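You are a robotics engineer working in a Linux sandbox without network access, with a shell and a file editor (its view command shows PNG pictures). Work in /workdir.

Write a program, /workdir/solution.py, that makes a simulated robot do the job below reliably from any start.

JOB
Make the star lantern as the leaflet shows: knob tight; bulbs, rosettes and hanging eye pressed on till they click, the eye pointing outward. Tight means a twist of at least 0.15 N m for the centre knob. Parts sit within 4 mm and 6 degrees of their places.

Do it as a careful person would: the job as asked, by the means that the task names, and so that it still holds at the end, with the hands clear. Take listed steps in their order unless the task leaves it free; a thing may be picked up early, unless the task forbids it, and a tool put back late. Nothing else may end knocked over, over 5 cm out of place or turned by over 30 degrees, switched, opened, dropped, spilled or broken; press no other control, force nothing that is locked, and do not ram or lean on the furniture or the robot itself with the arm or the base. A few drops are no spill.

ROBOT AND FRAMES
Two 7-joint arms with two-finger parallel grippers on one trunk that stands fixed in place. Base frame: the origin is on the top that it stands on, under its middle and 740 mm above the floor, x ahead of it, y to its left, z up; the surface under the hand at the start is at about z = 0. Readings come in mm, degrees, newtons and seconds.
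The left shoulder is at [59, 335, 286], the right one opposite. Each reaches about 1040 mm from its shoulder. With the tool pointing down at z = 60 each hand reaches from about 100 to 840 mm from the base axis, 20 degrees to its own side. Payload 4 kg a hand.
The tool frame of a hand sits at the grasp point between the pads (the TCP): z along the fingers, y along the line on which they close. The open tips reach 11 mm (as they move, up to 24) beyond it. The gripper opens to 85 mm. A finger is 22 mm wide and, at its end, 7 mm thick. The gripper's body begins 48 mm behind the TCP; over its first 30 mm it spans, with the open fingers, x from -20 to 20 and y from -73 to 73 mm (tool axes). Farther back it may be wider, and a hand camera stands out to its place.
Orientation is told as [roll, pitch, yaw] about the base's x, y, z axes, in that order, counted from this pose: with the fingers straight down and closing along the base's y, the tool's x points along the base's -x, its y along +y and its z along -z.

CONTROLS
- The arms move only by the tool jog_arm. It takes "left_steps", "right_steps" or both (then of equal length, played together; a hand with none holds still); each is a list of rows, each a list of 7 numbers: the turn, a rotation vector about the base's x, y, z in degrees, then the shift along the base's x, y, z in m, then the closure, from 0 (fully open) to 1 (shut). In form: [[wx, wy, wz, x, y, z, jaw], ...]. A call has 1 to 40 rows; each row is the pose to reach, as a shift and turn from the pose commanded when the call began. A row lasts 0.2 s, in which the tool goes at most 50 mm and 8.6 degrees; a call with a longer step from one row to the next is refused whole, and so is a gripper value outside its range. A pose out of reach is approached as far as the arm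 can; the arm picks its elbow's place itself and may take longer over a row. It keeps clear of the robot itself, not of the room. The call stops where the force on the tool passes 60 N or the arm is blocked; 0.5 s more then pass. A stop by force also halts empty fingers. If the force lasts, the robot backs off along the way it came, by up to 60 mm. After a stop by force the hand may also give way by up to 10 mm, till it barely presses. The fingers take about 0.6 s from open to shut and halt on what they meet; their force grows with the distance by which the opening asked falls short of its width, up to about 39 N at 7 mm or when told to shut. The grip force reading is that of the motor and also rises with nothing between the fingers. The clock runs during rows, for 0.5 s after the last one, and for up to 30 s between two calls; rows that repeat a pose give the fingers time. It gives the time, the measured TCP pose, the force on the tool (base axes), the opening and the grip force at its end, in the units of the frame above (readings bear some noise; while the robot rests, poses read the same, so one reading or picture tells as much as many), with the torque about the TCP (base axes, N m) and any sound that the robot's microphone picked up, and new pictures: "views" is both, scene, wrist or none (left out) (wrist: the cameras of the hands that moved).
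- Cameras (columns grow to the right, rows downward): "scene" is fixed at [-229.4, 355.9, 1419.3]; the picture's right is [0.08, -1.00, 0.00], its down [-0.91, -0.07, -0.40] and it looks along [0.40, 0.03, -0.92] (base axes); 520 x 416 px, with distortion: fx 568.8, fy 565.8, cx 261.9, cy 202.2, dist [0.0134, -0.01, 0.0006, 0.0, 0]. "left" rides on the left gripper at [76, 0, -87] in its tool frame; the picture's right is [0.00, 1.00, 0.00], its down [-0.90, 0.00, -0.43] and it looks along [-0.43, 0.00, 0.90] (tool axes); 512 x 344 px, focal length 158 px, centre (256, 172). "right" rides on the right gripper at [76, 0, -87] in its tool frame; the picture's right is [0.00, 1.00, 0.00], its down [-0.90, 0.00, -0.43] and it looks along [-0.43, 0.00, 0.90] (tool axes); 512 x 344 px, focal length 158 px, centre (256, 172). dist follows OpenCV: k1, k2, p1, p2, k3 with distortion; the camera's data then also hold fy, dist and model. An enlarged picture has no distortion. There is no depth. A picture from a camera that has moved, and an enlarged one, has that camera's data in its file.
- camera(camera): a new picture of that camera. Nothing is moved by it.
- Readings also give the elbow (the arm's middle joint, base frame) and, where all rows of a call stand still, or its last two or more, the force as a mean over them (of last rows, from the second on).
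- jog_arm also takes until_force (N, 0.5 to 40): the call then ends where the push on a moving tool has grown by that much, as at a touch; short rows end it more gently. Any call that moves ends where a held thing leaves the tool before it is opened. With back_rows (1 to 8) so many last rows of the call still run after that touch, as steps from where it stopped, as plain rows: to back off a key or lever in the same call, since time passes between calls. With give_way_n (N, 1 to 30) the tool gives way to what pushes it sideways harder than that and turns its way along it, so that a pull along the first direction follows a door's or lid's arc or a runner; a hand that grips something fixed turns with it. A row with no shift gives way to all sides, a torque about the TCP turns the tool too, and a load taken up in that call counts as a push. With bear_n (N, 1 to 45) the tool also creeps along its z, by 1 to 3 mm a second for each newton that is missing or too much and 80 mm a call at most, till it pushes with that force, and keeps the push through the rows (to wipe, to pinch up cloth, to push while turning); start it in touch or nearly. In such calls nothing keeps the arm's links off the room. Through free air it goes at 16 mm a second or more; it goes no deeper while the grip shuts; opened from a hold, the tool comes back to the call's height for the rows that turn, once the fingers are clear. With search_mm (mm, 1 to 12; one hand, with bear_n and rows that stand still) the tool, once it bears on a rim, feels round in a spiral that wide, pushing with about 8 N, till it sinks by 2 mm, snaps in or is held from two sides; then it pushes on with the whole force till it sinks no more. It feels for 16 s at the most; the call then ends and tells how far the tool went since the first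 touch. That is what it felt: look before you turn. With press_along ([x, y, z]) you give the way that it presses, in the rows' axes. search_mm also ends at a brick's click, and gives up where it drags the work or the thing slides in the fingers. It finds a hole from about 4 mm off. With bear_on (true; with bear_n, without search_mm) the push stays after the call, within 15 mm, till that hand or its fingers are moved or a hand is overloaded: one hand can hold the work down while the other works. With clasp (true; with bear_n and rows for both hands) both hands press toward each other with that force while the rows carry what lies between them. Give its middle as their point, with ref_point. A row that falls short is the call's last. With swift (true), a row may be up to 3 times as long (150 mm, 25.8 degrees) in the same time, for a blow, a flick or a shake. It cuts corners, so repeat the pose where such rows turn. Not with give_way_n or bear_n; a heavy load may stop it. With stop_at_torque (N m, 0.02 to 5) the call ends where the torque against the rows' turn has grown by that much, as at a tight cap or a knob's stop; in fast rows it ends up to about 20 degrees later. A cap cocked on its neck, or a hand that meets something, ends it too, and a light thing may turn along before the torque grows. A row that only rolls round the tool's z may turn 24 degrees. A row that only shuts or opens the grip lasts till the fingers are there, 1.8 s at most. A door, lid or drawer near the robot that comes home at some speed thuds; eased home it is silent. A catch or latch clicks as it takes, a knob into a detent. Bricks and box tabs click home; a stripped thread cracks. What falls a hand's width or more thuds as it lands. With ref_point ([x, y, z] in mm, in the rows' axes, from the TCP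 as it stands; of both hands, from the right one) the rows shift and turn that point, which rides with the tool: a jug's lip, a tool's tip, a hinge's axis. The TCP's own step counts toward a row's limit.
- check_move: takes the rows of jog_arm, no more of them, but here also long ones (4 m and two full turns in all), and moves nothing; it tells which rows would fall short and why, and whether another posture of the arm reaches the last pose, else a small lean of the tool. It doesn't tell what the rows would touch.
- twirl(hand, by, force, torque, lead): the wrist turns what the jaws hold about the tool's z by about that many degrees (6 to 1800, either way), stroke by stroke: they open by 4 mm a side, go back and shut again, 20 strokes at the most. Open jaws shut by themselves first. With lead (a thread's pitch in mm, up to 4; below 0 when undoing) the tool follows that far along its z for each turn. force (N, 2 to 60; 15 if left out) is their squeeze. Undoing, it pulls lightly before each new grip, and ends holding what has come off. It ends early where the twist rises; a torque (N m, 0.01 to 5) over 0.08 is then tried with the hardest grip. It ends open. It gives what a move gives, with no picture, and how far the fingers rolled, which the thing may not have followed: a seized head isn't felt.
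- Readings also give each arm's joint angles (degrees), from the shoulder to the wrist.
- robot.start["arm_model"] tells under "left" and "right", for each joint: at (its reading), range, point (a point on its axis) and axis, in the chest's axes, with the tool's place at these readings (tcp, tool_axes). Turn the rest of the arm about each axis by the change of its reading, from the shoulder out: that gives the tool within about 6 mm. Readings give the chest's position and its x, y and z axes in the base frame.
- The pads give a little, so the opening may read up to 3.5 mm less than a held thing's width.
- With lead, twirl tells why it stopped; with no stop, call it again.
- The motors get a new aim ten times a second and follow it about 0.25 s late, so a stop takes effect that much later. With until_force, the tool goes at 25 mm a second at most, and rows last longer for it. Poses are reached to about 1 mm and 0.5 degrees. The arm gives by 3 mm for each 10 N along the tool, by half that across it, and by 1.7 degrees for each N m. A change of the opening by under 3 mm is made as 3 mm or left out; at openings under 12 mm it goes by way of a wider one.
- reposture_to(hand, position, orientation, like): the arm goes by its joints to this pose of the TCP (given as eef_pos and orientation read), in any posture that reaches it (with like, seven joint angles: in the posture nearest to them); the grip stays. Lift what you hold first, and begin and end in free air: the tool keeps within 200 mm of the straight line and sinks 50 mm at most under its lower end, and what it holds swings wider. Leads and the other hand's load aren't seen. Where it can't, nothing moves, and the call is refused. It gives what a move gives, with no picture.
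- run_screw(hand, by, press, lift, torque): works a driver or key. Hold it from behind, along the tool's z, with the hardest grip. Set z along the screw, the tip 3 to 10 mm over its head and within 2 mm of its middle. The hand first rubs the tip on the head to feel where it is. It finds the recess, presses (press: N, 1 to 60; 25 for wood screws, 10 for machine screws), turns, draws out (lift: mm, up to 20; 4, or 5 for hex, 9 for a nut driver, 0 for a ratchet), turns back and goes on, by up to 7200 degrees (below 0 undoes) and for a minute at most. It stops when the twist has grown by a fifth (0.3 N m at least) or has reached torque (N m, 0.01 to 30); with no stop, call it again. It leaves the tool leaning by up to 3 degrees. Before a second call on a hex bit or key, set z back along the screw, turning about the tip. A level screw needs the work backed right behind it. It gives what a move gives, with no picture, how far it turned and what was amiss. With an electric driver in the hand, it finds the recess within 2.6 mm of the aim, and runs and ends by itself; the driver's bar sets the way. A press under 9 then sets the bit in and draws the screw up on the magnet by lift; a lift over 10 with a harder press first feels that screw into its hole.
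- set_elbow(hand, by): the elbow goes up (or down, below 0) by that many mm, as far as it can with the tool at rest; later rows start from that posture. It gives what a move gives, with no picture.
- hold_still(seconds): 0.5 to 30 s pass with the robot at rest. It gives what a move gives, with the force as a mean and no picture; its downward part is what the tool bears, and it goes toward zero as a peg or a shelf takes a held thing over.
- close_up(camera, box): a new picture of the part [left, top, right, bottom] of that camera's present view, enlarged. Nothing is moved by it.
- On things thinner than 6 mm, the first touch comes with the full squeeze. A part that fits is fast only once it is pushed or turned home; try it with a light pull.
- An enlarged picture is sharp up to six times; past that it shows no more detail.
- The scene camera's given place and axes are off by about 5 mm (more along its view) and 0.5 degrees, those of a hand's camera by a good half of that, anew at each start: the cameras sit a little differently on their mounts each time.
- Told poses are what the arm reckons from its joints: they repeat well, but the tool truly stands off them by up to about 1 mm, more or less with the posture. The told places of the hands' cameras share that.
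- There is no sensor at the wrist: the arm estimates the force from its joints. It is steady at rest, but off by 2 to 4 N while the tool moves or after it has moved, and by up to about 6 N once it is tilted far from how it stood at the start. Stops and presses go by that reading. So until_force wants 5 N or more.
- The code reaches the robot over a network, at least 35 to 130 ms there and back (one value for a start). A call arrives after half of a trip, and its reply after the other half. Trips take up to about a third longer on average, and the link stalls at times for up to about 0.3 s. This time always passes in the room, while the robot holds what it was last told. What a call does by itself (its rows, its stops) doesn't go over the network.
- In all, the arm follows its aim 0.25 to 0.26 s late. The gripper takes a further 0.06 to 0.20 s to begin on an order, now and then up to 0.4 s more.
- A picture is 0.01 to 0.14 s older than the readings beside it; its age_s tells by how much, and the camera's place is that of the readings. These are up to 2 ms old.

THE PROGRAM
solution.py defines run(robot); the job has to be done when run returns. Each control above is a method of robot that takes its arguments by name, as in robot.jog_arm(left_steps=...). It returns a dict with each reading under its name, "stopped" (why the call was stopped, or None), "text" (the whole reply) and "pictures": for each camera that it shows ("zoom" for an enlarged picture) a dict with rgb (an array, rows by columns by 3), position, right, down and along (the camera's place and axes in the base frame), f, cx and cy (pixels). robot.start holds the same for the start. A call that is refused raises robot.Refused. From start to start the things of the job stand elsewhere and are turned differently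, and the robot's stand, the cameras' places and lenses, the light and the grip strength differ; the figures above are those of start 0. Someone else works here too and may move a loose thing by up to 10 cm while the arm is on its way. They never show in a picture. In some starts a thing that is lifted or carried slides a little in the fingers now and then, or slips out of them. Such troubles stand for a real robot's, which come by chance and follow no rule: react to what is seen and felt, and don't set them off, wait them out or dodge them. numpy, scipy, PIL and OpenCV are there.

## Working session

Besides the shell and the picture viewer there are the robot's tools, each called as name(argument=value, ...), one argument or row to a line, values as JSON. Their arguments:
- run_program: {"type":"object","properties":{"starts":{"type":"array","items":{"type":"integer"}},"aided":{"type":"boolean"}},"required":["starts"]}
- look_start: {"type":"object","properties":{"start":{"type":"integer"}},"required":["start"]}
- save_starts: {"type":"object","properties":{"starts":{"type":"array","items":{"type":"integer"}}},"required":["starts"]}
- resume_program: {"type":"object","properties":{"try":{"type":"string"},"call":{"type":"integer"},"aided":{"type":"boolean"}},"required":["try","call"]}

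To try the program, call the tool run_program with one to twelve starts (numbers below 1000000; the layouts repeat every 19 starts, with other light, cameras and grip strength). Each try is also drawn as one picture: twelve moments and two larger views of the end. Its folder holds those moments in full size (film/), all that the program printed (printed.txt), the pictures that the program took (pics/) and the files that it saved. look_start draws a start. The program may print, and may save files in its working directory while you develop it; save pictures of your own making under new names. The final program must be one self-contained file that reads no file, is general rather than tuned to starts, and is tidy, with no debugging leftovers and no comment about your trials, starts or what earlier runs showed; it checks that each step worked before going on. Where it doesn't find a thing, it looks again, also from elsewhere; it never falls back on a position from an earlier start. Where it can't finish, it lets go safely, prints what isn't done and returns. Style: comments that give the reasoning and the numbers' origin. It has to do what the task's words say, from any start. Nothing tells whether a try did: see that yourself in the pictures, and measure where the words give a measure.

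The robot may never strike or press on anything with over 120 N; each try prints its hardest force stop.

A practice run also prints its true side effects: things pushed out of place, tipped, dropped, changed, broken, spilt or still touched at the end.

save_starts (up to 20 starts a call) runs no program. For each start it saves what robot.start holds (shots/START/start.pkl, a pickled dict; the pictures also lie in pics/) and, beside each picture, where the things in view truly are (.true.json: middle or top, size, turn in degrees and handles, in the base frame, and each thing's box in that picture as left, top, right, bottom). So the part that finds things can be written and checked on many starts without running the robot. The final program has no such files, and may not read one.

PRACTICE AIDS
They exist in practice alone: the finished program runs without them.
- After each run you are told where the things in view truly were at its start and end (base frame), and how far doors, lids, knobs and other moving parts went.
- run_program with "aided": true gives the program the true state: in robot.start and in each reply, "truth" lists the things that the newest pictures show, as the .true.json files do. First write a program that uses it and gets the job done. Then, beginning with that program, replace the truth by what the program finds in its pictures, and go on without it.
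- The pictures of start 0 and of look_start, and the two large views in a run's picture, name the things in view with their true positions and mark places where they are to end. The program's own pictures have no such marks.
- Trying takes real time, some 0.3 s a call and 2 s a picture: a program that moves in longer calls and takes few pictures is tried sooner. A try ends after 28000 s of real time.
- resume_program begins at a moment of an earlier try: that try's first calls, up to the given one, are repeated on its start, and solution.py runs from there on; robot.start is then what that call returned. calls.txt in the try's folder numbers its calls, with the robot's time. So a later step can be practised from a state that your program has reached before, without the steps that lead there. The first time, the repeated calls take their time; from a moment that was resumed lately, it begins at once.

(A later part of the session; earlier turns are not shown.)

```bash
cd /workdir && cat src/e_hand.py devrun.py mk.sh dev.py mont.py
```

```text
# ---------------------------------------------------------------------------------------------
# The hands
# ---------------------------------------------------------------------------------------------

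# The tool with its fingers straight down at yaw 0.
DOWN = np.diag([-1.0, 1.0, -1.0, 1.0])
FULL_OPENING = 85.0


def tool_at(position, yaw, lean=0.0):
    """A tool pose. The camera is on the side opposite to `yaw`; lean > 0 tips that side up."""
    return shift(*position) @ turn(z=yaw) @ turn(y=lean) @ DOWN


def straight(start, goal, step, swing):
    """Poses from start to goal, at most `step` mm and `swing` degrees apart."""
    way, spin = goal[:3, 3] - start[:3, 3], rotation_vector(goal @ inverse(start))
    count = max(1, math.ceil(length(way) / step), math.ceil(length(spin) / swing))
    poses = []
    for part in np.arange(1, count + 1) / count:
        pose = turn(*spin * part) @ start
        pose[:3, 3] = start[:3, 3] + way * part
        poses.append(pose)
    return poses


class Hand:
    def __init__(self, robot, side):
        self.robot, self.side = robot, side
        self.jaw = 0.0
        self.mount = np.eye(4)
        self.gains = np.ones(3)
        self.note(robot.start)
        self.aim, self.trust = self.pose, 3
        self.lens = robot.start["pictures"][side]
        self.camera = inverse(self.pose) @ View(self.lens).told
        model = robot.start["arm_model"][side]
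        points, axes = np.array(model["point"]), np.array(model["axis"])
        self.shoulder = points[1] + robot.start["chest position"]
        self.upper, self.fore = length(points[3] - points[1]), length(points[5] - points[3])
        self.wrist = length(model["tcp"] - points[5])
        # The two arms count their rolling joints in opposite senses.
        self.senses = np.sign([axes[4] @ (points[5] - points[3]), axes[6] @ (model["tcp"] - points[5])])

    def note(self, reply):
        self.reply = reply
        self.pose = shift(*reply[self.side + "_eef_pos"])
        angles = Rotation.from_euler("xyz", reply[self.side + "_orientation"], degrees=True)
        self.pose[:3, :3] = angles.as_matrix() @ DOWN[:3, :3]
        self.force = np.array(reply[self.side + "_force"], float)
        self.width = float(reply[self.side + "_gripper_width"])
        self.joints = np.array(reply[self.side + "_joint angles"], float)
        return reply

    def rows(self, poses):
        return [[*map(float, rotation_vector(pose @ inverse(self.aim))),
                 *map(float, (pose[:3, 3] - self.aim[:3, 3]) / 1000), self.jaw] for pose in poses]

    def resync(self):
        self.aim, self.trust = self.pose, 0

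    def play(self, poses, **options):
        """Runs through the poses, one a row."""
        for first in range(0, len(poses), 40):
            batch = poses[first:first + 40]
            reply = self.note(self.robot.jog_arm(**{self.side + "_steps": self.rows(batch)}, **options))
            self.aim = batch[-1]
            if reply["stopped"] or "bear_n" in options:
                self.resync()
                return reply
        # The tool stops some 0.3 mm off its aim, by chance. Correcting each such error would double
        # it, so the aim is only drawn toward the readings by an average over the last few.
        off = inverse(self.aim) @ self.pose
        error = np.concatenate([off[:3, 3], rotation_vector(off)])
        if np.abs(error).max() > 2.5:
            self.resync()
        else:
            self.aim = self.aim @ nudge(error / min(self.trust + 1.5, 7))
            self.trust += 1
        return reply

    def move(self, *goals, step=40.0, swing=8.0, rest=0, **options):
        poses, start = [], self.aim
        for goal in goals:
            poses += straight(start, goal, step, swing)
            start = goal
        return self.play(poses + [start] * rest, **options)

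    def open_to(self, width):
        self.jaw = float(np.clip(1 - width / FULL_OPENING, 0, 1))
        return self.play([self.aim])

    def posture(self, pose):
        """With the elbow upright over the line from shoulder to wrist: how far that line is inside
        its limits (mm), the wrist's bend, and the roll of the wrist's two rolling joints together."""
        line = pose[:3, 3] - self.wrist * pose[:3, 2] - self.shoulder
        span = length(line)
        # The elbow bends by 2 to 145 degrees.
        shortest = math.sqrt(self.upper ** 2 + self.fore ** 2 + 2 * self.upper * self.fore * math.cos(math.radians(145)))
        room = min(span - shortest, self.upper + self.fore - span)
        axis = np.cross([0, 0, 1], line)
        axis /= max(length(axis), 1e-6)
        cosine = np.clip((self.fore ** 2 + span ** 2 - self.upper ** 2) / (2 * self.fore * span), -1, 1)
        forearm = Rotation.from_rotvec(axis * math.acos(cosine)).apply(line / span)
        hinge = np.cross(forearm, pose[:3, 2])
        bend = math.atan2(length(hinge), forearm @ pose[:3, 2])
        carried = Rotation.from_rotvec(hinge / max(length(hinge), 1e-6) * bend).apply(axis)
        roll = math.degrees(math.atan2(np.cross(carried, -pose[:3, 1]) @ pose[:3, 2], carried @ -pose[:3, 1]))
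        return room, math.degrees(bend), roll

    def strain(self, pose):
        """0 for an easy pose, 1 and over for one that the arm can't be trusted to reach."""
        room, bend, roll = self.posture(pose)
        return max(0.0, (60 - room) / 50, (bend - 85) / 25, (abs(roll) - 130) / 100)

    def polar(self, pose, roll):
        """The pose as the wrist's bearing and distance from the shoulder, the TCP's height, the tool's
        lean (two numbers) and its twist, this counted on through full turns as the joints' roll is."""
        line = pose[:3, 3] - self.wrist * pose[:3, 2] - self.shoulder
        bearing = math.degrees(math.atan2(line[1], line[0]))
        seen = turn(z=-bearing) @ pose
        lean = np.cross([0, 0, -1], seen[:3, 2])
        lean *= math.degrees(math.atan2(length(lean), -seen[2, 2])) / max(length(lean), 1e-9)
        twist = -heading(turn(*-lean) @ seen)
        return np.array([bearing, length(line[:2]), pose[2, 3], *lean[:2], roll + wrap(twist - roll)])

    def from_polar(self, numbers):
        bearing, distance, height, lean_x, lean_y, twist = numbers
        pose = turn(z=bearing) @ turn(lean_x, lean_y) @ turn(z=180 - twist) @ DOWN
        pose[:3, 3] = self.shoulder + carry(turn(z=bearing), [distance, 0, 0]) + self.wrist * pose[:3, 2]
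        pose[2, 3] = height
        return pose

    def sweep(self, start, goal):
        """Poses on a curve round the shoulder that never winds the wrist against its stop."""
        rolled = self.senses @ self.joints[[4, 6]]
        first, last = self.polar(start, rolled), self.polar(goal, self.posture(goal)[2])
        marks = [self.from_polar(first + (last - first) * part) for part in np.linspace(0, 1, 9)]
        need = max(max(length(b[:3, 3] - a[:3, 3]) / 42, length(rotation_vector(b @ inverse(a))) / 8)
                   for a, b in zip(marks, marks[1:]))
        count = max(1, math.ceil(8 * need))
        return [self.from_polar(first + (last - first) * k / count) for k in range(1, count + 1)]

    def look(self, point=None, span=None, hidden=()):
        """A picture; with a point, enlarged so that `span` mm round it fill its height."""
        height, width = self.lens["rgb"].shape[:2]
        if point is None:
            picture = self.robot.camera(camera=self.side)["pictures"][self.side]
        else:
            seen = carry(inverse(self.pose @ self.camera @ self.mount), point)
            scale = self.lens["f"] / max(seen[2], 1.0)
            box = np.array([width, height]) / np.clip(height / (span * scale), 1.05, 6.0)
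            middle = np.array([self.lens["cx"], self.lens["cy"]]) + seen[:2] * scale
            corner = np.clip(middle - box / 2, 0, [width, height] - box)
            edges = [int(v) for v in (*corner, *(corner + box))]
            picture = self.robot.close_up(camera=self.side, box=edges)["pictures"]["zoom"]
        fingers = [carry(self.pose, body) for body in finger_bodies(self.width)]
        return View(picture, self.mount, self.gains, [*hidden, *fingers])


# ---- dev only ----
import pickle as _pk
_lg=open('log.txt','w')
np.set_printoptions(precision=2,suppress=True,linewidth=200)
def P(*a): print(*a,file=_lg,flush=True)
_tag=['']
def T(s): _tag[0]=s
class Spy:
    def __init__(s,r): s.r=r; s.start=r.start; s.Refused=r.Refused; s.n=0; s.last=r.start
    def __getattr__(s,name):
        f=getattr(s.r,name)
        def g(**k):
            out=f(**k); s.n+=1
            for c,p in (out.get('pictures') or {}).items():
                nm=_tag[0] or f'p{s.n:04d}'; _tag[0]=''
                cv2.imwrite(nm+'.png',p['rgb'][:,:,::-1]); _pk.dump({**p,'reply':{a:b for a,b in s.last.items() if a not in('pictures','truth','arm_model')}},open(nm+'.pkl','wb'))
            if 'left_eef_pos' in out: s.last=out
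            return out
        return g
_STD={'stopped','text','time_s','pictures','truth','chest position','chest axes'}
def S(h,tag=''):
    r=h.reply; s=h.side
    ex={k:v for k,v in r.items() if k not in _STD and not k.startswith(('left_','right_')) and 'joints allow' not in k}
    known=[l for l in r['text'].split('\n') if not l.startswith(('time_s','left_','right_','chest ')) and 'joints allow' not in l]
    P(tag,f"t{r['time_s']}",r[s+'_eef_pos'],r[s+'_orientation'],'F',r[s+'_force'],'M',r[s+'_moment'],'w',r[s+'_gripper_width'],r[s+'_finger_force'],'|',r['stopped'] or '',known or '')
#!/bin/bash
# mk.sh script.py : library + dev helpers + script -> solution.py
cd /workdir; cat src/[a-y]*.py devrun.py $1 > solution.py; python3 -m py_compile solution.py
import glob,pickle,os,sys,json
from mont import mont
for f in sorted(glob.glob('/workdir/src/[a-y]*.py')): exec(compile(open(f).read(),f,'exec'))
np.set_printoptions(precision=2,suppress=True,linewidth=160)
def ld(d,n): return pickle.load(open(glob.glob(f'/workdir/runs/{d}/{n}.pkl' if os.path.isdir(f'/workdir/runs/{d}') else f'/workdir/runs/{d}*/{n}.pkl')[0],'rb'))
def draw(view,shape,pose,k=1,im=None):
    if im is None: im=cv2.resize(np.clip(view.rgb[:,:,::-1],0,255).astype(np.uint8),None,fx=k,fy=k,interpolation=cv2.INTER_CUBIC)
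    ic=inverse(view.eye)@pose
    p,n,c=outline(view,shape,ic,3.0)
    if len(p)==0: return im
    px=view.to_pixels(carry(ic,p)); o=find_edges(view,px,n,c,3)
    for q,oo in zip(px,o):
        col=(0,0,255) if not np.isfinite(oo) else (0,255,0) if abs(oo)<1.2 else (0,255,255)
        cv2.circle(im,tuple(np.round(((q+.5)*k-.5)*8).astype(int)),int(5*k),col,-1,shift=3)
    return im
def fit_dims(views,make,d0,placing,nx,reaches=(3,2,1,1,.7),ds=3.0,xs=None):
    """joint fit of dims and poses; samples are re-expressed on the vertices by nearest segment"""
    from scipy.optimize import least_squares
    d=np.array(d0,float); x=np.zeros(nx); xs=np.full(nx,10.) if xs is None else np.array(xs,float)
    for reach in reaches:
        M=[]
        sh=make(d); shs=[make(d+e*0.01) for e in np.eye(len(d))]
        V=np.vstack([c for _,c in sh]); dV=np.stack([(np.vstack([c for _,c in s])-V)/0.01 for s in shs],-1)
        for v,ic in zip(views,placing(x)):
            p,n,c=outline(v,sh,ic,3.0)
            if not len(p): M.append(None); continue
            # find supporting vertex pairs
            A=[];B=[];o=0
            for _,cn in sh:
                r=cv2.convexHull(v.to_pixels(carry(ic,cn)).astype(np.float32),returnPoints=False)[:,0]; A+=list(r+o); B+=list(np.roll(r,-1)+o); o+=len(cn)
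            A=np.array(A);B=np.array(B); E=V[B]-V[A]
            t=np.clip(((p[:,None]-V[A])*E).sum(-1)/np.maximum((E*E).sum(-1),1e-9),0,1); k=np.linalg.norm(V[A]+t[...,None]*E-p[:,None],axis=-1).argmin(1); t=t[np.arange(len(p)),k]
            dp=dV[A[k]]*(1-t)[:,None,None]+dV[B[k]]*t[:,None,None]
            s=carry(ic,p); px=v.to_pixels(s); off=find_edges(v,px,n,c,int(np.clip(reach*v.f/np.median(s[:,2]),3,60))); ok=np.isfinite(off)
            M.append((p[ok],dp[ok],n[ok],((px*n).sum(1)+off)[ok]))
        def res(y):
            return np.concatenate([(v.to_pixels(carry(ic,m[0]+m[1]@(y[nx:]-d)))*m[2]).sum(1)-m[3] for v,ic,m in zip(views,placing(y[:nx]),M) if m]+[(y[nx:]-d0)/ds,y[:nx]/xs])
        y=np.r_[x,d]
        for it in range(4):
            e=res(y); w=1/np.sqrt(1+(e/max(1,reach*1.5))**2)/3; w[-len(y):]=1
            r=least_squares(lambda y:res(y)*w,y,max_nfev=3); y=r.x
        x=y[:nx]; d=y[nx:]; r.fun=res(y)
    print('n',len(r.fun),'median px',np.median(np.abs(r.fun)))
    return x,d
def pose_of(r,side):
    p=shift(*r[side+'_eef_pos']); p[:3,:3]=Rotation.from_euler('xyz',r[side+'_orientation'],degrees=True).as_matrix()@DOWN[:3,:3]; return p
def view_of(d,n,side,mount=np.eye(4),gains=(1,1,1)):
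    p=ld(d,n); T=pose_of(p['reply'],side)
    return View(p,mount,gains,[carry(T,b) for b in finger_bodies(p['reply'][side+'_gripper_width'])]),T
def shade(v,im=None):
    if im is None: im=np.clip(v.rgb[:,:,::-1]*1.3,0,255).astype(np.uint8).copy()
    cv2.drawContours(im,cv2.findContours(cv2.resize(v.blind,im.shape[1::-1]),cv2.RETR_LIST,cv2.CHAIN_APPROX_NONE)[0],-1,(255,0,255),1); return im
ML=nudge([-3.29,-1.72,0.08,0.09,0.16,-0.07]); MR=nudge([-1.18,-0.3,2.08,0.02,0.14,0.08])
def classes(v):
    im=np.zeros((*v.size,3),np.uint8)
    for n,c in dict(solid=(128,0,128),table=(90,60,30),white=(255,255,255),wood=(60,110,160),gold=(0,170,200),yellow=(0,255,255),green=(0,200,0),red=(0,0,255),pink=(200,120,255),blue=(255,80,0)).items(): im[v.mask(n)]=c
    im[v.blind>0]//=3
    return im
import cv2,numpy as np,sys,glob,os
def mont(files,cols,out='v/t.png',size=(512,344),rot=False,label=True):
    a=[]
    for f in files:
        im=cv2.imread(f) if isinstance(f,str) else f
        if rot: im=cv2.rotate(im,cv2.ROTATE_180)
        im=cv2.resize(im,size,interpolation=cv2.INTER_AREA if im.shape[1]>size[0] else cv2.INTER_CUBIC)
        if label and isinstance(f,str): cv2.putText(im,os.path.basename(f)[:-4],(3,14),0,0.5,(0,255,255),1)
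        a.append(im)
    while len(a)%cols: a.append(a[0]*0)
    cv2.imwrite(out,np.vstack([np.hstack(a[i:i+cols]) for i in range(0,len(a),cols)]))
if __name__=='__main__':
    d=sys.argv[1]; cols=int(sys.argv[2]); w=int(os.environ.get('W',512))
    fs=[]
    for n in sys.argv[3:]: fs+=sorted(glob.glob(f'{d}/{n}.png'))
    mont(fs,cols,out=os.environ.get('O','v/t.png'),size=(w,w*344//512),rot=bool(os.environ.get('ROT')))
```

```bash
cd /workdir && cat exhead.py ex5.py; cat ex4.py; ls runs shots | head -60; ls runs/012_start0
```

```text
ML=nudge([-3.29,-1.72,0.08,0.09,0.16,-0.07]); MR=nudge([-1.18,-0.3,2.08,0.02,0.14,0.08])
HUES['yellow']=(30,75,.15)
def go(h,goal,z=110):
    up=h.aim.copy(); up[2,3]=max(up[2,3],z); over=goal.copy(); over[2,3]=max(z,goal[2,3])
    h.play(straight(h.aim,up,40,8)+h.sweep(up,over)+straight(over,goal,40,8)+[goal])
    P('   go',h.side,h.joints,'nom',np.array(h.posture(goal)),'err',h.pose[:3,3]-goal[:3,3],h.reply['stopped'] or '')
def run(robot):
    s0=_pk.load(open('/workdir/shots/15/start.pkl','rb'))
    P(robot.start.keys())
    robot=Spy(robot); robot.start={**robot.start,'pictures':s0['pictures'],'arm_model':s0['arm_model']}
    now=robot.start; robot.start=s0
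    L=Hand(robot,'left'); R=Hand(robot,'right'); L.mount=ML; R.mount=MR
    for h in (L,R): h.note(now); h.resync()
    F=flat_pose(395.3,-39.4,.25)
    placed=[(cc,carry(turn(z=72*k)@shift(60.8,0,7.9),b)) for k,c in enumerate(['yellow','red','green','green','red']) for cc,b in point_shape(c)]
    def refit(F,hidden,tag):
        T(tag); v=R.look(None,None,hidden)
        F,s,n=fit_pose(v,frame_shape()+placed,F,[3,3,.3,.05,.05,1],(3,1.5,1)); P('frame',F[:3,3],heading(F),s,n); return F
    def fetch(name,sh,X,grip,w,span):
        R.jaw=1-(w+18)/85
        go(R,shift(z=35)@X@grip); T(name+'0'); v=R.look(carry(X,[0,0,8]),span)
        X,s,n=fit_pose(v,sh,X,[5,5,.01,.01,.01,5 if name in'ef' else .01],(4,2,1)); P(name,X[:3,3],heading(X),s,n)
        R.move(X@grip,step=15,rest=1); T(name+'1'); R.look(carry(X,[0,0,8]),span); R.open_to(0); S(R,'shut')
        held=inverse(R.pose)@X
        R.move(shift(z=30)@R.aim); T(name+'2'); v=R.look(carry(R.pose@held,[0,0,8]),span)
        p,s,n=fit_pose(v,sh,R.pose@held,[2,2,.5,.5,1,3 if name in 'ef' else .01],(3,1.5,1)); h=inverse(R.pose)@p
        P('held',held[:3,3],h[:3,3],rotation_vector(inverse(held)@h),s,n)
        return h
    def put(name,sh,held,seat,F,above,span):
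        goal=lambda dz: F@shift(z=dz)@seat@inverse(held)
        at=lambda: P('   at',(inverse(F@seat)@R.pose@held)[:3,3])
        go(R,goal(above+8)); F=refit(F,[carry(R.pose@held,b) for _,b in sh],name+'3')
        T(name+'4'); R.look(carry(F@seat,[0,0,5]),span)
        R.move(goal(above+3),rest=1); R.move(goal(-2),step=1.5,until_force=6); S(R,'down'); at()
        T(name+'5'); R.look(carry(F@seat,[0,0,5]),span)
        return F,at
MR=nudge([-1.18,-0.3,2.08,0.02,0.14,0.08])
def run(robot):
    robot=Spy(robot); R=Hand(robot,'right'); R.mount=MR
    for name,p in [('r',[494,-295,10]),('k',[574,-280,10])]:
        i=0
        for yaw in (100,180,260):
            for lean in (25,0,-30):
                T0=tool_at([0,0,0],yaw,lean); E=T0@R.camera
                g=shift(*(np.array(p)-E[:3,2]*(175 if lean>=0 else 190)-E[:3,3]))@T0
                R.play(R.sweep(R.aim,g)+[g]); T(f'{name}{i}'); i+=1; R.look(p,60)
def run(robot):
    robot=Spy(robot); L=Hand(robot,'left'); R=Hand(robot,'right')
    def view(h,b,tag):
        b=b*(1 if h.side=='left' else -1)
        p=h.shoulder+carry(turn(z=b),[390,0,0]); p[2]=290
        g=tool_at(p,b+180,25)
        h.play(h.sweep(h.aim,g)+[g]); P(h.side,b,h.joints,h.pose[:3,3]-p,h.reply['stopped'])
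        if tag: T(tag); h.look()
    view(R,60,'r0'); view(L,60,'l0'); view(L,12,'l1'); view(L,-36,'l2'); view(L,60,None)
    view(R,12,'r1'); view(R,-36,'r2')
runs:
002_start15
003_start15
004_start15
005_start15
006_start15
007_start15
008_start15
009_start15
010_start15
011_start15
012_start0
012_start1
012_start10
012_start18
012_start2
012_start3
012_start4
012_start5
012_start6
012_start7
012_start8
012_start9
013_start15

shots:
0
1
10
11
12
13
14
15
16
17
18
2
3
4
5
6
7
8
9
calls.txt
film
film.png
l0.pkl
l0.png
l1.pkl
l1.png
l2.pkl
l2.png
log.txt
pics
printed.txt
r0.pkl
r0.png
r1.pkl
r1.png
r2.pkl
r2.png
solution.py
```

```bash
cd /workdir && cat ex2.py ex3.py t7.py | head -220
```

```text
ML=nudge([-3.29,-1.72,0.08,0.09,0.16,-0.07]); MR=nudge([-1.18,-0.3,2.08,0.02,0.14,0.08])
HUES['yellow']=(30,75,.15)
def go(h,goal,z=110):
    up=h.aim.copy(); up[2,3]=max(up[2,3],z); over=goal.copy(); over[2,3]=max(z,goal[2,3])
    h.play(straight(h.aim,up,40,8)+h.sweep(up,over)+straight(over,goal,40,8)+[goal])
    P('   go',h.side,h.joints,'nom',np.array(h.posture(goal)),'err',h.pose[:3,3]-goal[:3,3],h.reply['stopped'] or '')
def run(robot):
    s0=_pk.load(open('/workdir/shots/15/start.pkl','rb'))
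    P(robot.start.keys())
    robot=Spy(robot); robot.start={**robot.start,'pictures':s0['pictures'],'arm_model':s0['arm_model']}
    now=robot.start; robot.start=s0
    L=Hand(robot,'left'); R=Hand(robot,'right'); L.mount=ML; R.mount=MR
    for h in (L,R): h.note(now); h.resync()
    F=flat_pose(395.3,-39.4,.25)
    placed=[(cc,carry(turn(z=72*k)@shift(60.8,0,7.9),b)) for k,c in enumerate(['yellow','red','green','green','red']) for cc,b in point_shape(c)]
    def refit(F,hidden,tag):
        T(tag); v=R.look(None,None,hidden)
        F,s,n=fit_pose(v,frame_shape()+placed,F,[3,3,.3,.05,.05,1],(3,1.5,1)); P('frame',F[:3,3],heading(F),s,n); return F
    def fetch(name,sh,X,grip,w,span):
        R.jaw=1-(w+18)/85
        go(R,shift(z=35)@X@grip); T(name+'0'); v=R.look(carry(X,[0,0,8]),span)
        X,s,n=fit_pose(v,sh,X,[5,5,.01,.01,.01,5 if name in'ef' else .01],(4,2,1)); P(name,X[:3,3],heading(X),s,n)
        R.move(X@grip,step=15,rest=1); T(name+'1'); R.look(carry(X,[0,0,8]),span); R.open_to(0); S(R,'shut')
        held=inverse(R.pose)@X
        R.move(shift(z=30)@R.aim); T(name+'2'); v=R.look(carry(R.pose@held,[0,0,8]),span)
        p,s,n=fit_pose(v,sh,R.pose@held,[2,2,.5,.5,1,3 if name in 'ef' else .01],(3,1.5,1)); h=inverse(R.pose)@p
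        P('held',held[:3,3],h[:3,3],rotation_vector(inverse(held)@h),s,n)
        return h
    def put(name,sh,held,seat,F,above,span):
        goal=lambda dz: F@shift(z=dz)@seat@inverse(held)
        at=lambda: P('   at',(inverse(F@seat)@R.pose@held)[:3,3])
        go(R,goal(above+8)); F=refit(F,[carry(R.pose@held,b) for _,b in sh],name+'3')
        T(name+'4'); R.look(carry(F@seat,[0,0,5]),span)
        R.move(goal(above+3),rest=1); R.move(goal(-2),step=1.5,until_force=6); S(R,'down'); at()
        T(name+'5'); R.look(carry(F@seat,[0,0,5]),span)
        return F,at
    # flower
    sh=flower_shape(); held=fetch('f',sh,flat_pose(630.5,-466,-105+108),tool_at([0,0,28.5],0),37,110)
    F,at=put('f',sh,held,shift(z=16.7)@turn(z=0),F,30,110)
    R.play([R.aim]*2,bear_n=8,search_mm=4); S(R,'search'); at()
    R.open_to(50); R.move(shift(z=30)@R.aim); T('f6'); R.look(carry(F,[0,0,30]),80)
    P('calls',robot.n)
    # rosette
    sh=rosette_shape(); held=fetch('r',sh,flat_pose(494,-295,0),tool_at([0,0,25.5],0),38,80)
    F,at=put('r',sh,held,turn(z=-108)@shift(148,0,7.9)@turn(z=108),F,10,80)
    R.play([R.aim]*2,bear_n=6,search_mm=4); S(R,'search'); at()
    for f in (10,15,20,25):
        R.play([R.aim]*4,bear_n=f); S(R,f'bear{f}'); at()
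    R.open_to(52); R.move(shift(z=30)@R.aim); T('r6'); R.look(carry(F,[-45,-140,10]),80)
    P('calls',robot.n)
    # eye
    sh=eye_shape(); held=fetch('e',sh,flat_pose(498,-437,-9),tool_at([-3,0,26.5],0),18,70)
    F,at=put('e',sh,held,shift(167.2,0,7.7),F,10,70)
    R.play([R.aim]*2,bear_n=6,search_mm=4); S(R,'search'); at()
    for f in (10,15,20,25):
        R.play([R.aim]*4,bear_n=f); S(R,f'bear{f}'); at()
    R.open_to(32); R.move(shift(z=30)@R.aim); T('e6'); R.look(carry(F,[175,0,10]),70)
    P('calls',robot.n)
    # knob
    sh=knob_shape(); held=fetch('k',sh,flat_pose(573,-280,0),tool_at([0,0,26.5],0),26,70)
    F,at=put('k',sh,held,shift(z=30),F,18,70)
    P('calls',robot.n)
    R.play([R.aim]*2,bear_n=5,search_mm=4); S(R,'search'); at(); T('k6'); R.look(carry(F,[0,0,35]),70)
    P('calls',robot.n)
    for i in range(4):
        R.note(robot.twirl(hand='right',by=360,lead=1.5,torque=0.25)); R.resync(); S(R,'twirl'); at(); T(f'k7{i}'); R.look(carry(F,[0,0,35]),70)
        F=refit(F,[],f'k8{i}')
ML=nudge([-3.29,-1.72,0.08,0.09,0.16,-0.07]); MR=nudge([-1.18,-0.3,2.08,0.02,0.14,0.08])
HUES['yellow']=(30,75,.15)
def go(h,goal,z=110):
    up=h.aim.copy(); up[2,3]=max(up[2,3],z); over=goal.copy(); over[2,3]=max(z,goal[2,3])
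    h.play(straight(h.aim,up,40,8)+h.sweep(up,over)+straight(over,goal,40,8)+[goal])
    P('   go',h.side,h.joints,'nom',np.array(h.posture(goal)),'err',h.pose[:3,3]-goal[:3,3],h.reply['stopped'] or '')
def run(robot):
    s0=_pk.load(open('/workdir/shots/15/start.pkl','rb'))
    P(robot.start.keys())
    robot=Spy(robot); robot.start={**robot.start,'pictures':s0['pictures'],'arm_model':s0['arm_model']}
    now=robot.start; robot.start=s0
    L=Hand(robot,'left'); R=Hand(robot,'right'); L.mount=ML; R.mount=MR
    for h in (L,R): h.note(now); h.resync()
    F=flat_pose(395.3,-39.4,.25)
    placed=[(cc,carry(turn(z=72*k)@shift(60.8,0,7.9),b)) for k,c in enumerate(['yellow','red','green','green','red']) for cc,b in point_shape(c)]
    def refit(F,hidden,tag):
        T(tag); v=R.look(None,None,hidden)
        F,s,n=fit_pose(v,frame_shape()+placed,F,[3,3,.3,.05,.05,1],(3,1.5,1)); P('frame',F[:3,3],heading(F),s,n); return F
    def fetch(name,sh,X,grip,w,span):
        R.jaw=1-(w+18)/85
        go(R,shift(z=35)@X@grip); T(name+'0'); v=R.look(carry(X,[0,0,8]),span)
        X,s,n=fit_pose(v,sh,X,[5,5,.01,.01,.01,5 if name in'ef' else .01],(4,2,1)); P(name,X[:3,3],heading(X),s,n)
        R.move(X@grip,step=15,rest=1); T(name+'1'); R.look(carry(X,[0,0,8]),span); R.open_to(0); S(R,'shut')
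        held=inverse(R.pose)@X
        R.move(shift(z=30)@R.aim); T(name+'2'); v=R.look(carry(R.pose@held,[0,0,8]),span)
        p,s,n=fit_pose(v,sh,R.pose@held,[2,2,.5,.5,1,3 if name in 'ef' else .01],(3,1.5,1)); h=inverse(R.pose)@p
        P('held',held[:3,3],h[:3,3],rotation_vector(inverse(held)@h),s,n)
        return h
    def put(name,sh,held,seat,F,above,span):
        goal=lambda dz: F@shift(z=dz)@seat@inverse(held)
        at=lambda: P('   at',(inverse(F@seat)@R.pose@held)[:3,3])
        go(R,goal(above+8)); F=refit(F,[carry(R.pose@held,b) for _,b in sh],name+'3')
        T(name+'4'); R.look(carry(F@seat,[0,0,5]),span)
        R.move(goal(above+3),rest=1); R.move(goal(-2),step=1.5,until_force=6); S(R,'down'); at()
        T(name+'5'); R.look(carry(F@seat,[0,0,5]),span)
        return F,at
    F=flat_pose(386,-46.2,-1)
    R.move(tool_at([386.0,-46.3,57.5],-90),swing=8,rest=2); S(R,'start')
    for i in range(6):
        R.move(turn(z=0)@R.aim@turn(z=3),rest=2); S(R,'free')
    R.open_to(0); S(R,'shut')
    R.note(robot.hold_still(seconds=1)); S(R,'still')
    for i in range(14):
        R.move(R.aim@turn(z=3),rest=2); S(R,'turn')
        if i%3==2: F=refit(F,[],f'k8{i}')
    for i in range(14):
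        R.move(R.aim@turn(z=3),rest=2,bear_n=18); S(R,'bear')
        if i%3==2: F=refit(F,[],f'k9{i}')
from dev import *
def rect(v,z=0,cell=2.):
    xs=np.arange(-100,950,cell); ys=np.arange(-900,1050,cell)
    X,Y=np.meshgrid(xs[::-1],ys[::-1],indexing='ij'); P=np.stack([X,Y,np.full_like(X,z)],-1)
    c=carry(inverse(v.eye),P); px=v.to_pixels(c)
    ok=(c[...,2]>10)&(px>0).all(-1)&(px<np.array(v.size[::-1])-1).all(-1)&(sample(v.blind,px)==0)
    return sample(v.rgb,px),ok,np.linalg.norm(P-v.eye[:3,3],axis=-1)
ims=[]
for s in sys.argv[1:]:
    best=None
    for n in ['l0','l1','l2','r0','r1','r2']:
        v,T=view_of(f'012_start{s}/',n,'left' if n[0]=='l' else 'right') if 0 else view_of(f'012_start{s}',n,'left' if n[0]=='l' else 'right')
        im,ok,d=rect(v); d[~ok]=1e9
        if best is None: best=im*0; bd=d*0+1e8
        m=d<bd; best[m]=im[m]; bd[m]=d[m]
    ims.append(np.clip(best[:,:,::-1]*1.2,0,255).astype(np.uint8))
cv2.imwrite('v/u.png',np.vstack(ims))
```

View /workdir/start0/pics/000_scene.png

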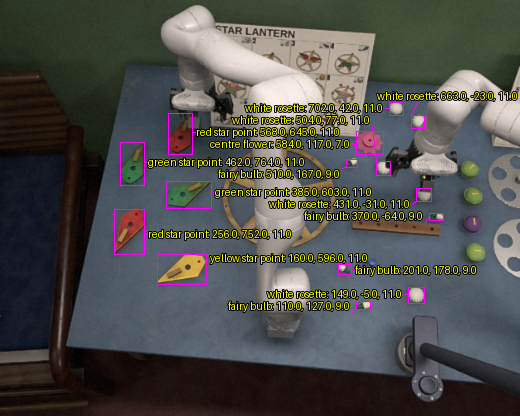

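```bash
cd /workdir && ls runs/004_start15/*.png | head -30; python3 -c "
import cv2
im=cv2.imread('runs/004_start15/z00.png'); print(im.shape)
cv2.imwrite('v/t.png',cv2.resize(im,None,fx=2.5,fy=2.5,interpolation=cv2.INTER_CUBIC))"; python3 t7.py 0 3
```

```text
runs/004_start15/a.png
runs/004_start15/bulb1.png
runs/004_start15/bulb2.png
runs/004_start15/bulb21.png
runs/004_start15/bulb22.png
runs/004_start15/eye1.png
runs/004_start15/eye2.png
runs/004_start15/film.png
runs/004_start15/flower1.png
runs/004_start15/flower2.png
runs/004_start15/knob1.png
runs/004_start15/knob2.png
runs/004_start15/p1.png
runs/004_start15/p2.png
runs/004_start15/rack1.png
runs/004_start15/rack2.png
runs/004_start15/ros1.png
runs/004_start15/ros2.png
runs/004_start15/w.png
runs/004_start15/w1.png
runs/004_start15/w2.png
runs/004_start15/w3.png
runs/004_start15/w4.png
runs/004_start15/z00.png
runs/004_start15/z01.png
runs/004_start15/z02.png
runs/004_start15/z10.png
runs/004_start15/z11.png
runs/004_start15/z12.png
runs/004_start15/z20.png
(344, 512, 3)
```

View /workdir/v/t.png

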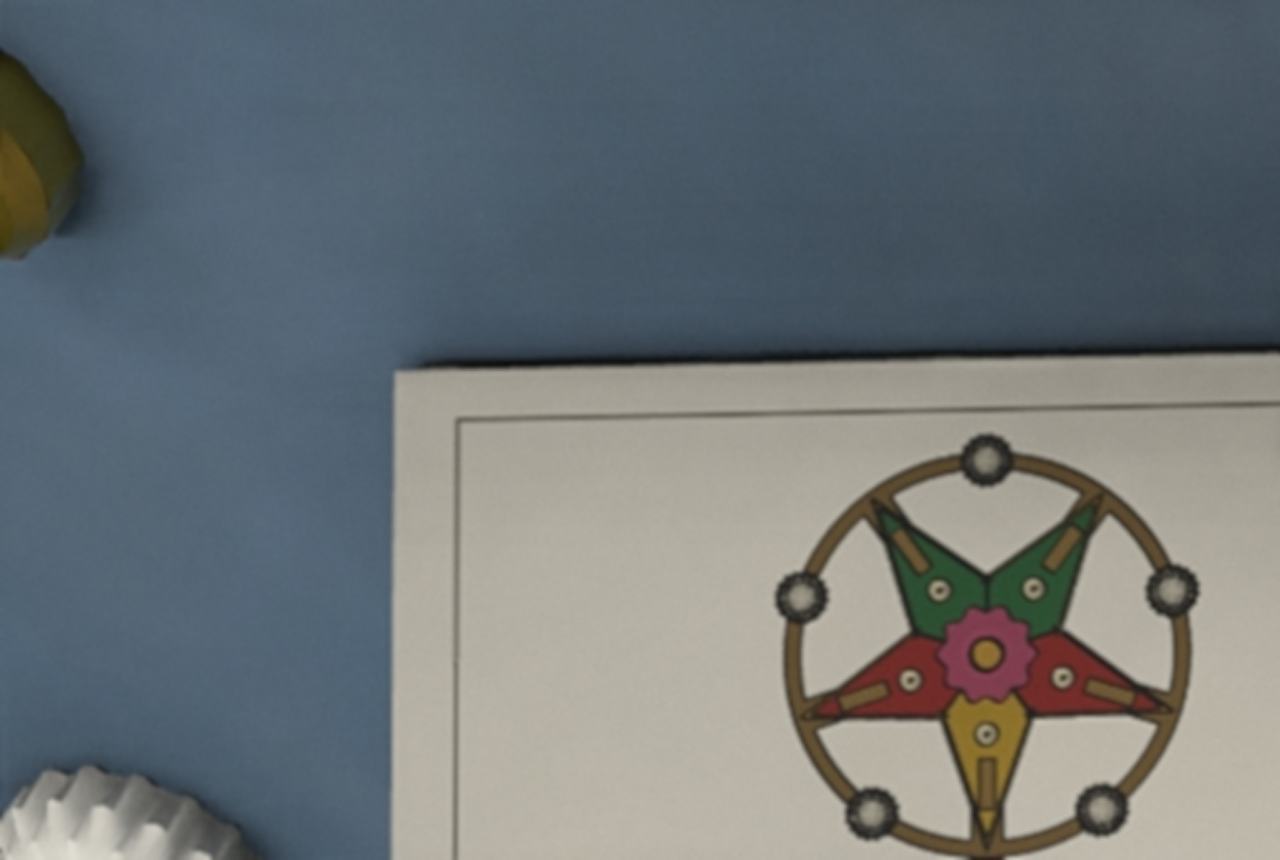

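View /workdir/v/u.png

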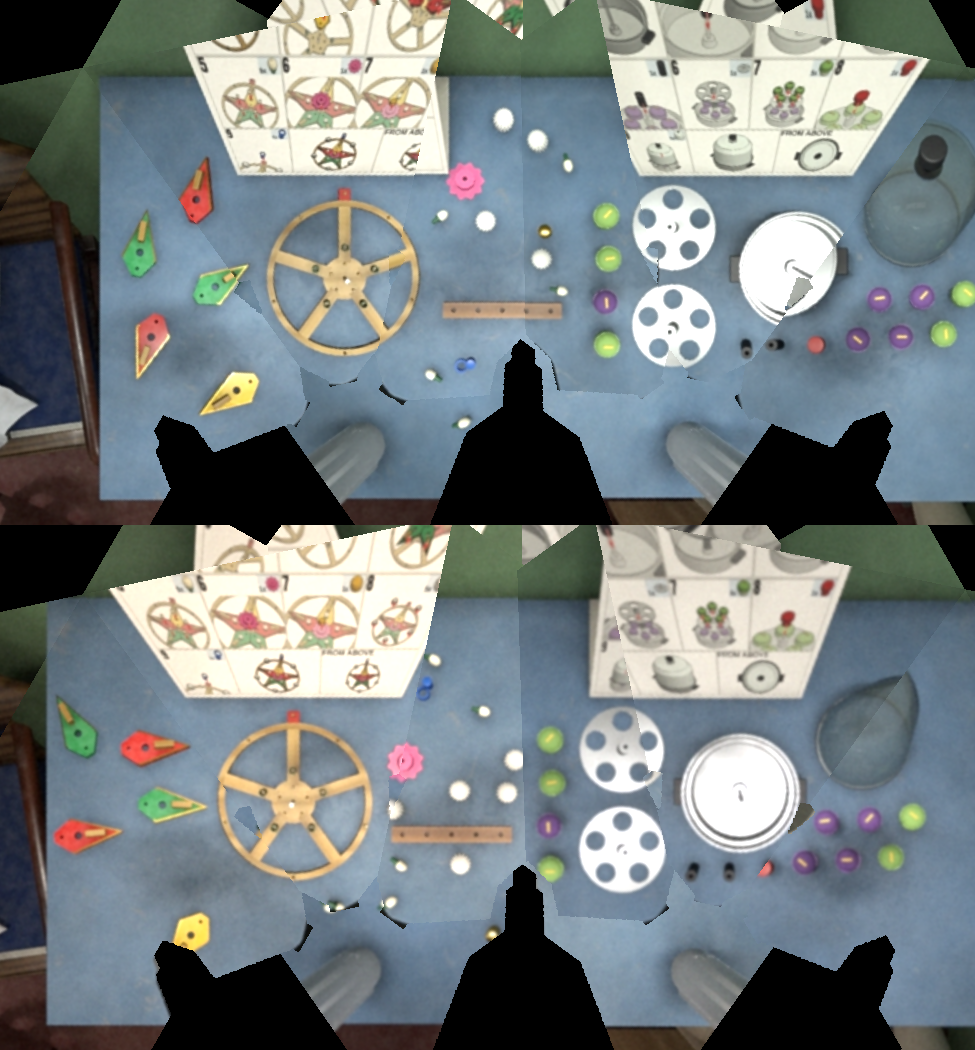

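```bash
cd /workdir && python3 -c "
import cv2,numpy as np
im=cv2.imread('runs/004_start15/z00.png').astype(np.float32)
c=np.array([986,654])/2.5-0.3
a=np.radians(np.arange(0,360,2.)); r=np.arange(12,24,.25)
X=c[0]+np.sin(a)[:,None]*r; Y=c[1]+np.cos(a)[:,None]*r
p=cv2.remap(im,X.astype(np.float32),Y.astype(np.float32),cv2.INTER_LINEAR)
s=p[...,0]  # blue channel high in pink
e=(s>0.78*np.median(s[:,:8])).sum(1)
f=np.fft.rfft(e-e.mean())
for k in (8,9,10,11,12,13): print(k,abs(f[k]).round(),np.degrees(-np.angle(f[k]))/k)
cv2.imwrite('v/t.png',cv2.resize(im[230:295,362:427],None,fx=8,fy=8,interpolation=cv2.INTER_CUBIC)*1.5)"
```

```text
8 23.0 -6.16976697823143
9 16.0 -4.432523731739998
10 459.0 -17.524009722653723
11 24.0 -4.469797402472192
12 14.0 -4.1900779451119945
13 24.0 10.787395278493516[ WARN:0@0.027] global loadsave.cpp:1063 imwrite_ Unsupported depth image for selected encoder is fallbacked to CV_8U.
```

View /workdir/v/t.png

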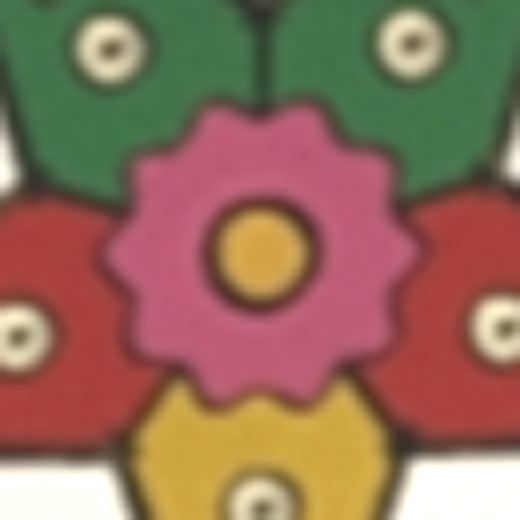

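```bash
cd /workdir && grep -h -i "twirl" runs/009_start15/log.txt runs/010_start15/log.txt | cut -c1-520 | head -14; echo; tail -14 runs/008_start15/log.txt | cut -c1-330; echo; cat runs/011_start15/log.txt | cut -c1-200 | sed -n '8,45p'; grep -h -i -A6 "check" runs/00[2-7]*/log.txt runs/00[2-7]*/printed.txt 2>/dev/null | head -20 | cut -c1-400
```

```text
twirl t329.4 [389.0, -46.5, 61.6] [-0.3, 0.0, 179.9] F [-0.6, 0.3, 0.6] M [0.14, -0.13, 0.01] w 40.8 0.2 |  ['fingers rolled: 360.0', 'strokes: 3']
twirl t362.2 [388.6, -46.7, 60.6] [-0.2, -0.5, -179.7] F [-1.3, 0.9, -0.4] M [-0.03, -0.18, -0.02] w 40.8 0.0 |  ['fingers rolled: 360.0', 'strokes: 4']
twirl t395.0 [387.5, -46.5, 60.1] [-0.3, -0.7, -179.7] F [-1.2, 0.8, 0.6] M [0.1, -0.26, -0.04] w 40.8 0.0 |  ['fingers rolled: 360.0', 'strokes: 4']
twirl t427.9 [387.5, -46.5, 58.8] [-0.1, -0.6, -180.0] F [-0.3, 1.7, 0.7] M [-0.14, -0.02, -0.16] w 40.0 0.0 |  ['fingers rolled: 360.0', 'strokes: 4']
twirl t460.1 [387.0, -46.4, 57.6] [-0.3, -0.8, 180.0] F [-1.0, 0.4, -0.2] M [-0.08, -0.23, -0.02] w 39.7 0.0 |  ['fingers rolled: 360.0', 'strokes: 4']
twirl t492.9 [386.4, -46.3, 56.9] [-0.1, -0.9, -179.9] F [0.1, -0.4, 0.5] M [0.0, 0.02, -0.04] w 38.3 0.0 |  ['fingers rolled: 360.0', 'strokes: 4']
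twirl t509.2 [386.0, -46.2, 57.1] [-0.1, -1.0, 178.7] F [-0.5, 0.2, -0.2] M [0.05, -0.02, -0.02] w 38.3 0.0 | the twist at the wrist rose to the torque asked for ['fingers rolled: 61.0', 'strokes: 2', 'stopped: the twist at the wrist rose to the torque asked for']

at [ 0.59  0.08 11.94]
   go right [ -0.3  52.2 -68.2 114.9  59.6  58.6  -8.2] nom [159.16  34.09 -48.15] err [-0.56 -0.15 -0.56] 
touch t150.8 [347.0, -74.3, 68.6] [0.1, -0.2, -90.0] F [-0.1, -1.1, 0.4] M [0.21, -0.04, -0.02] w 0.0 15.7 | stopped in row 13 (right hand): the force on the tool changed by as much as was asked; the commanded pose now lies on the row's line, as far along as the tool got ["stopped in row 13 (right hand): the force on the tool ch
-0.36005266550322546
bear6 t152.2 [347.2, -74.1, 68.4] [0.1, -0.1, -90.0] F [-0.7, 0.2, 7.0] M [0.02, -0.14, 0.01] w 0.0 15.6 |  
-0.5600526655032141
bear10 t153.7 [347.4, -74.1, 68.3] [0.2, -0.1, -90.0] F [-0.9, 0.1, 9.0] M [0.03, -0.08, -0.02] w 0.0 16.2 |  
-0.6600526655032226
bear15 t155.1 [347.6, -73.6, 67.2] [0.2, -0.1, -90.0] F [-1.2, -1.4, 13.5] M [0.13, -0.04, -0.01] w 0.0 15.7 |  ['heard: snap']
-1.760052665503217
bear20 t156.6 [347.8, -73.4, 67.2] [0.2, -0.1, -90.0] F [-2.1, -2.4, 18.7] M [0.12, -0.01, 0.0] w 0.0 16.3 |  
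-1.760052665503217
bear25 t158.0 [347.9, -73.3, 67.1] [0.3, -0.1, -90.0] F [-2.9, -3.4, 26.4] M [0.08, -0.03, -0.08] w 0.0 16.4 |  
-1.8600526655032255

free t520.1 [386.1, -46.7, 57.1] [-0.1, 0.1, -108.1] F [-0.7, 0.6, 1.4] M [-0.15, -0.03, -0.01] w 85.3 0.1 |  
shut t521.6 [385.1, -46.5, 57.4] [-0.3, 0.1, -108.0] F [-1.9, 0.3, 0.6] M [0.04, 0.15, 0.05] w 26.7 25.6 |  
still t523.2 [385.2, -46.5, 57.4] [-0.3, 0.1, -108.0] F [-2.0, 0.0, 1.0] M [0.08, 0.16, 0.09] w 26.7 25.7 |  
turn t524.5 [385.7, -46.7, 57.3] [-0.3, 0.1, -110.8] F [-2.7, 1.8, 1.7] M [-0.19, -0.17, 0.24] w 26.7 25.5 |  
turn t525.7 [385.6, -46.6, 57.2] [-0.1, 0.2, -113.8] F [-1.0, 0.3, 0.4] M [0.01, -0.14, 0.25] w 26.7 26.0 |  
turn t526.9 [385.6, -46.6, 57.2] [-0.1, 0.1, -116.9] F [-1.5, -0.7, -0.3] M [0.31, -0.1, 0.17] w 26.7 26.2 |  
frame [386.41 -45.86   0.37] -1.755618333960545 0.5518134715025906 772
turn t528.5 [385.7, -46.5, 57.2] [-0.1, 0.2, -119.7] F [-0.5, 0.6, -0.4] M [0.08, -0.19, 0.22] w 26.7 25.6 |  
turn t529.7 [385.6, -46.7, 57.1] [-0.2, 0.0, -122.7] F [-0.6, -1.1, 0.2] M [-0.05, 0.04, 0.23] w 26.7 26.2 |  
turn t530.9 [386.0, -46.2, 57.0] [-0.2, 0.0, -125.9] F [1.5, -0.1, 1.3] M [0.17, 0.08, -0.02] w 26.7 25.2 |  
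frame [386.31 -46.21   0.57] -1.8792533961489948 0.5767263427109974 782
turn t532.4 [385.8, -46.6, 57.0] [-0.2, 0.0, -128.9] F [-0.8, -0.2, 1.1] M [-0.01, 0.02, 0.11] w 26.7 26.1 |  
turn t533.6 [385.9, -46.4, 57.0] [-0.3, 0.0, -131.9] F [-1.0, -0.3, 0.4] M [0.16, -0.15, -0.01] w 26.7 25.6 |  
turn t534.9 [385.8, -46.5, 57.0] [-0.3, 0.0, -135.2] F [-0.6, -0.4, 0.8] M [0.16, 0.02, 0.02] w 26.5 25.8 |  
frame [386.29 -46.15   0.79] -2.0253567740379816 0.5614489003880984 773
turn t536.3 [385.8, -46.4, 56.9] [-0.1, 0.1, -138.0] F [-0.8, 0.5, 0.0] M [0.01, -0.13, -0.04] w 25.9 25.6 |  
turn t538.3 [385.6, -46.6, 57.0] [-0.1, 0.0, -141.2] F [-1.5, 0.2, -1.5] M [0.0, -0.09, -0.07] w 25.7 25.6 |  
turn t539.5 [385.8, -46.2, 57.1] [-0.1, 0.0, -144.1] F [-0.7, 1.2, -0.8] M [-0.07, -0.19, 0.05] w 25.7 25.7 |  
frame [386.46 -45.93   0.76] -2.231580125618461 0.5390728476821192 755
turn t541.0 [385.6, -46.5, 57.1] [-0.1, 0.0, -146.8] F [-0.6, 1.4, -0.3] M [-0.09, -0.17, 0.01] w 25.7 25.4 |  
turn t542.2 [386.1, -45.9, 57.1] [-0.1, -0.1, -150.2] F [-0.7, 0.7, 0.3] M [-0.11, -0.11, 0.07] w 25.7 26.3 |  
bear t543.4 [386.4, -45.5, 55.9] [0.0, 0.1, -152.9] F [-4.3, -3.4, 14.9] M [-0.18, -0.04, 0.17] w 25.7 26.0 |  
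bear t544.7 [386.8, -45.2, 53.8] [0.0, 0.3, -155.6] F [-4.2, -1.4, 16.3] M [-0.29, -0.17, 0.2] w 25.7 26.2 |  
bear t545.9 [387.3, -45.1, 52.6] [0.0, 0.2, -158.4] F [-1.1, -2.5, 16.8] M [-0.39, 0.27, 0.4] w 25.9 25.8 |  
frame [386.35 -45.87   0.66] -2.2622916169654834 0.4896551724137931 725
bear t547.4 [387.9, -44.9, 52.6] [0.0, 0.5, -161.3] F [-1.2, -2.5, 18.2] M [-0.15, 0.17, 0.12] w 26.5 25.8 |  
bear t548.6 [388.2, -44.9, 52.6] [0.0, 0.4, -164.4] F [-0.3, -3.8, 17.8] M [0.05, -0.05, 0.47] w 26.7 26.2 |  
bear t549.8 [389.0, -44.9, 52.7] [-0.1, 0.5, -167.6] F [-0.6, -1.4, 16.7] M [-0.33, 0.0, 0.29] w 26.7 25.7 |  
frame [386.21 -45.56   0.62] -2.2789085029575245 0.5110803324099723 722
bear t551.3 [389.4, -45.1, 52.5] [-0.1, 0.4, -170.7] F [0.4, -4.1, 17.8] M [-0.29, -0.08, 0.26] w 26.7 25.8 |  
bear t552.5 [390.2, -45.2, 52.9] [-0.1, 0.5, -173.6] F [0.8, -2.7, 18.4] M [-0.34, -0.08, 0.25] w 26.7 25.9 |  
bear t553.8 [390.8, -45.3, 52.8] [-0.1, 0.7, -176.8] F [1.6, -4.7, 17.7] M [-0.14, -0.05, 0.18] w 26.7 25.8 |  
frame [386.53 -45.61   0.54] -2.4602767381271273 0.5324858757062146 708
bear t555.2 [391.7, -45.6, 52.8] [-0.2, 0.6, -179.8] F [2.4, -4.0, 17.5] M [-0.29, -0.13, 0.1] w 26.7 25.7 |  
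bear t556.4 [392.2, -45.9, 52.6] [-0.2, 0.7, 177.0] F [3.3, -4.8, 17.6] M [-0.38, -0.17, 0.15] w 26.5 25.9 |  
bear t557.7 [392.9, -46.0, 52.8] [-0.2, 0.4, 174.1] F [4.7, -4.0, 17.5] M [-0.39, -0.14, 0.17] w 26.5 26.3 |  
frame [386.54 -45.61   0.54] -2.846708273240391 0.526685393258427 712
bear t559.1 [393.4, -46.3, 52.8] [-0.2, 0.6, 170.9] F [4.7, -5.7, 18.6] M [-0.37, -0.27, 0.1] w 25.9 25.6 |  
```

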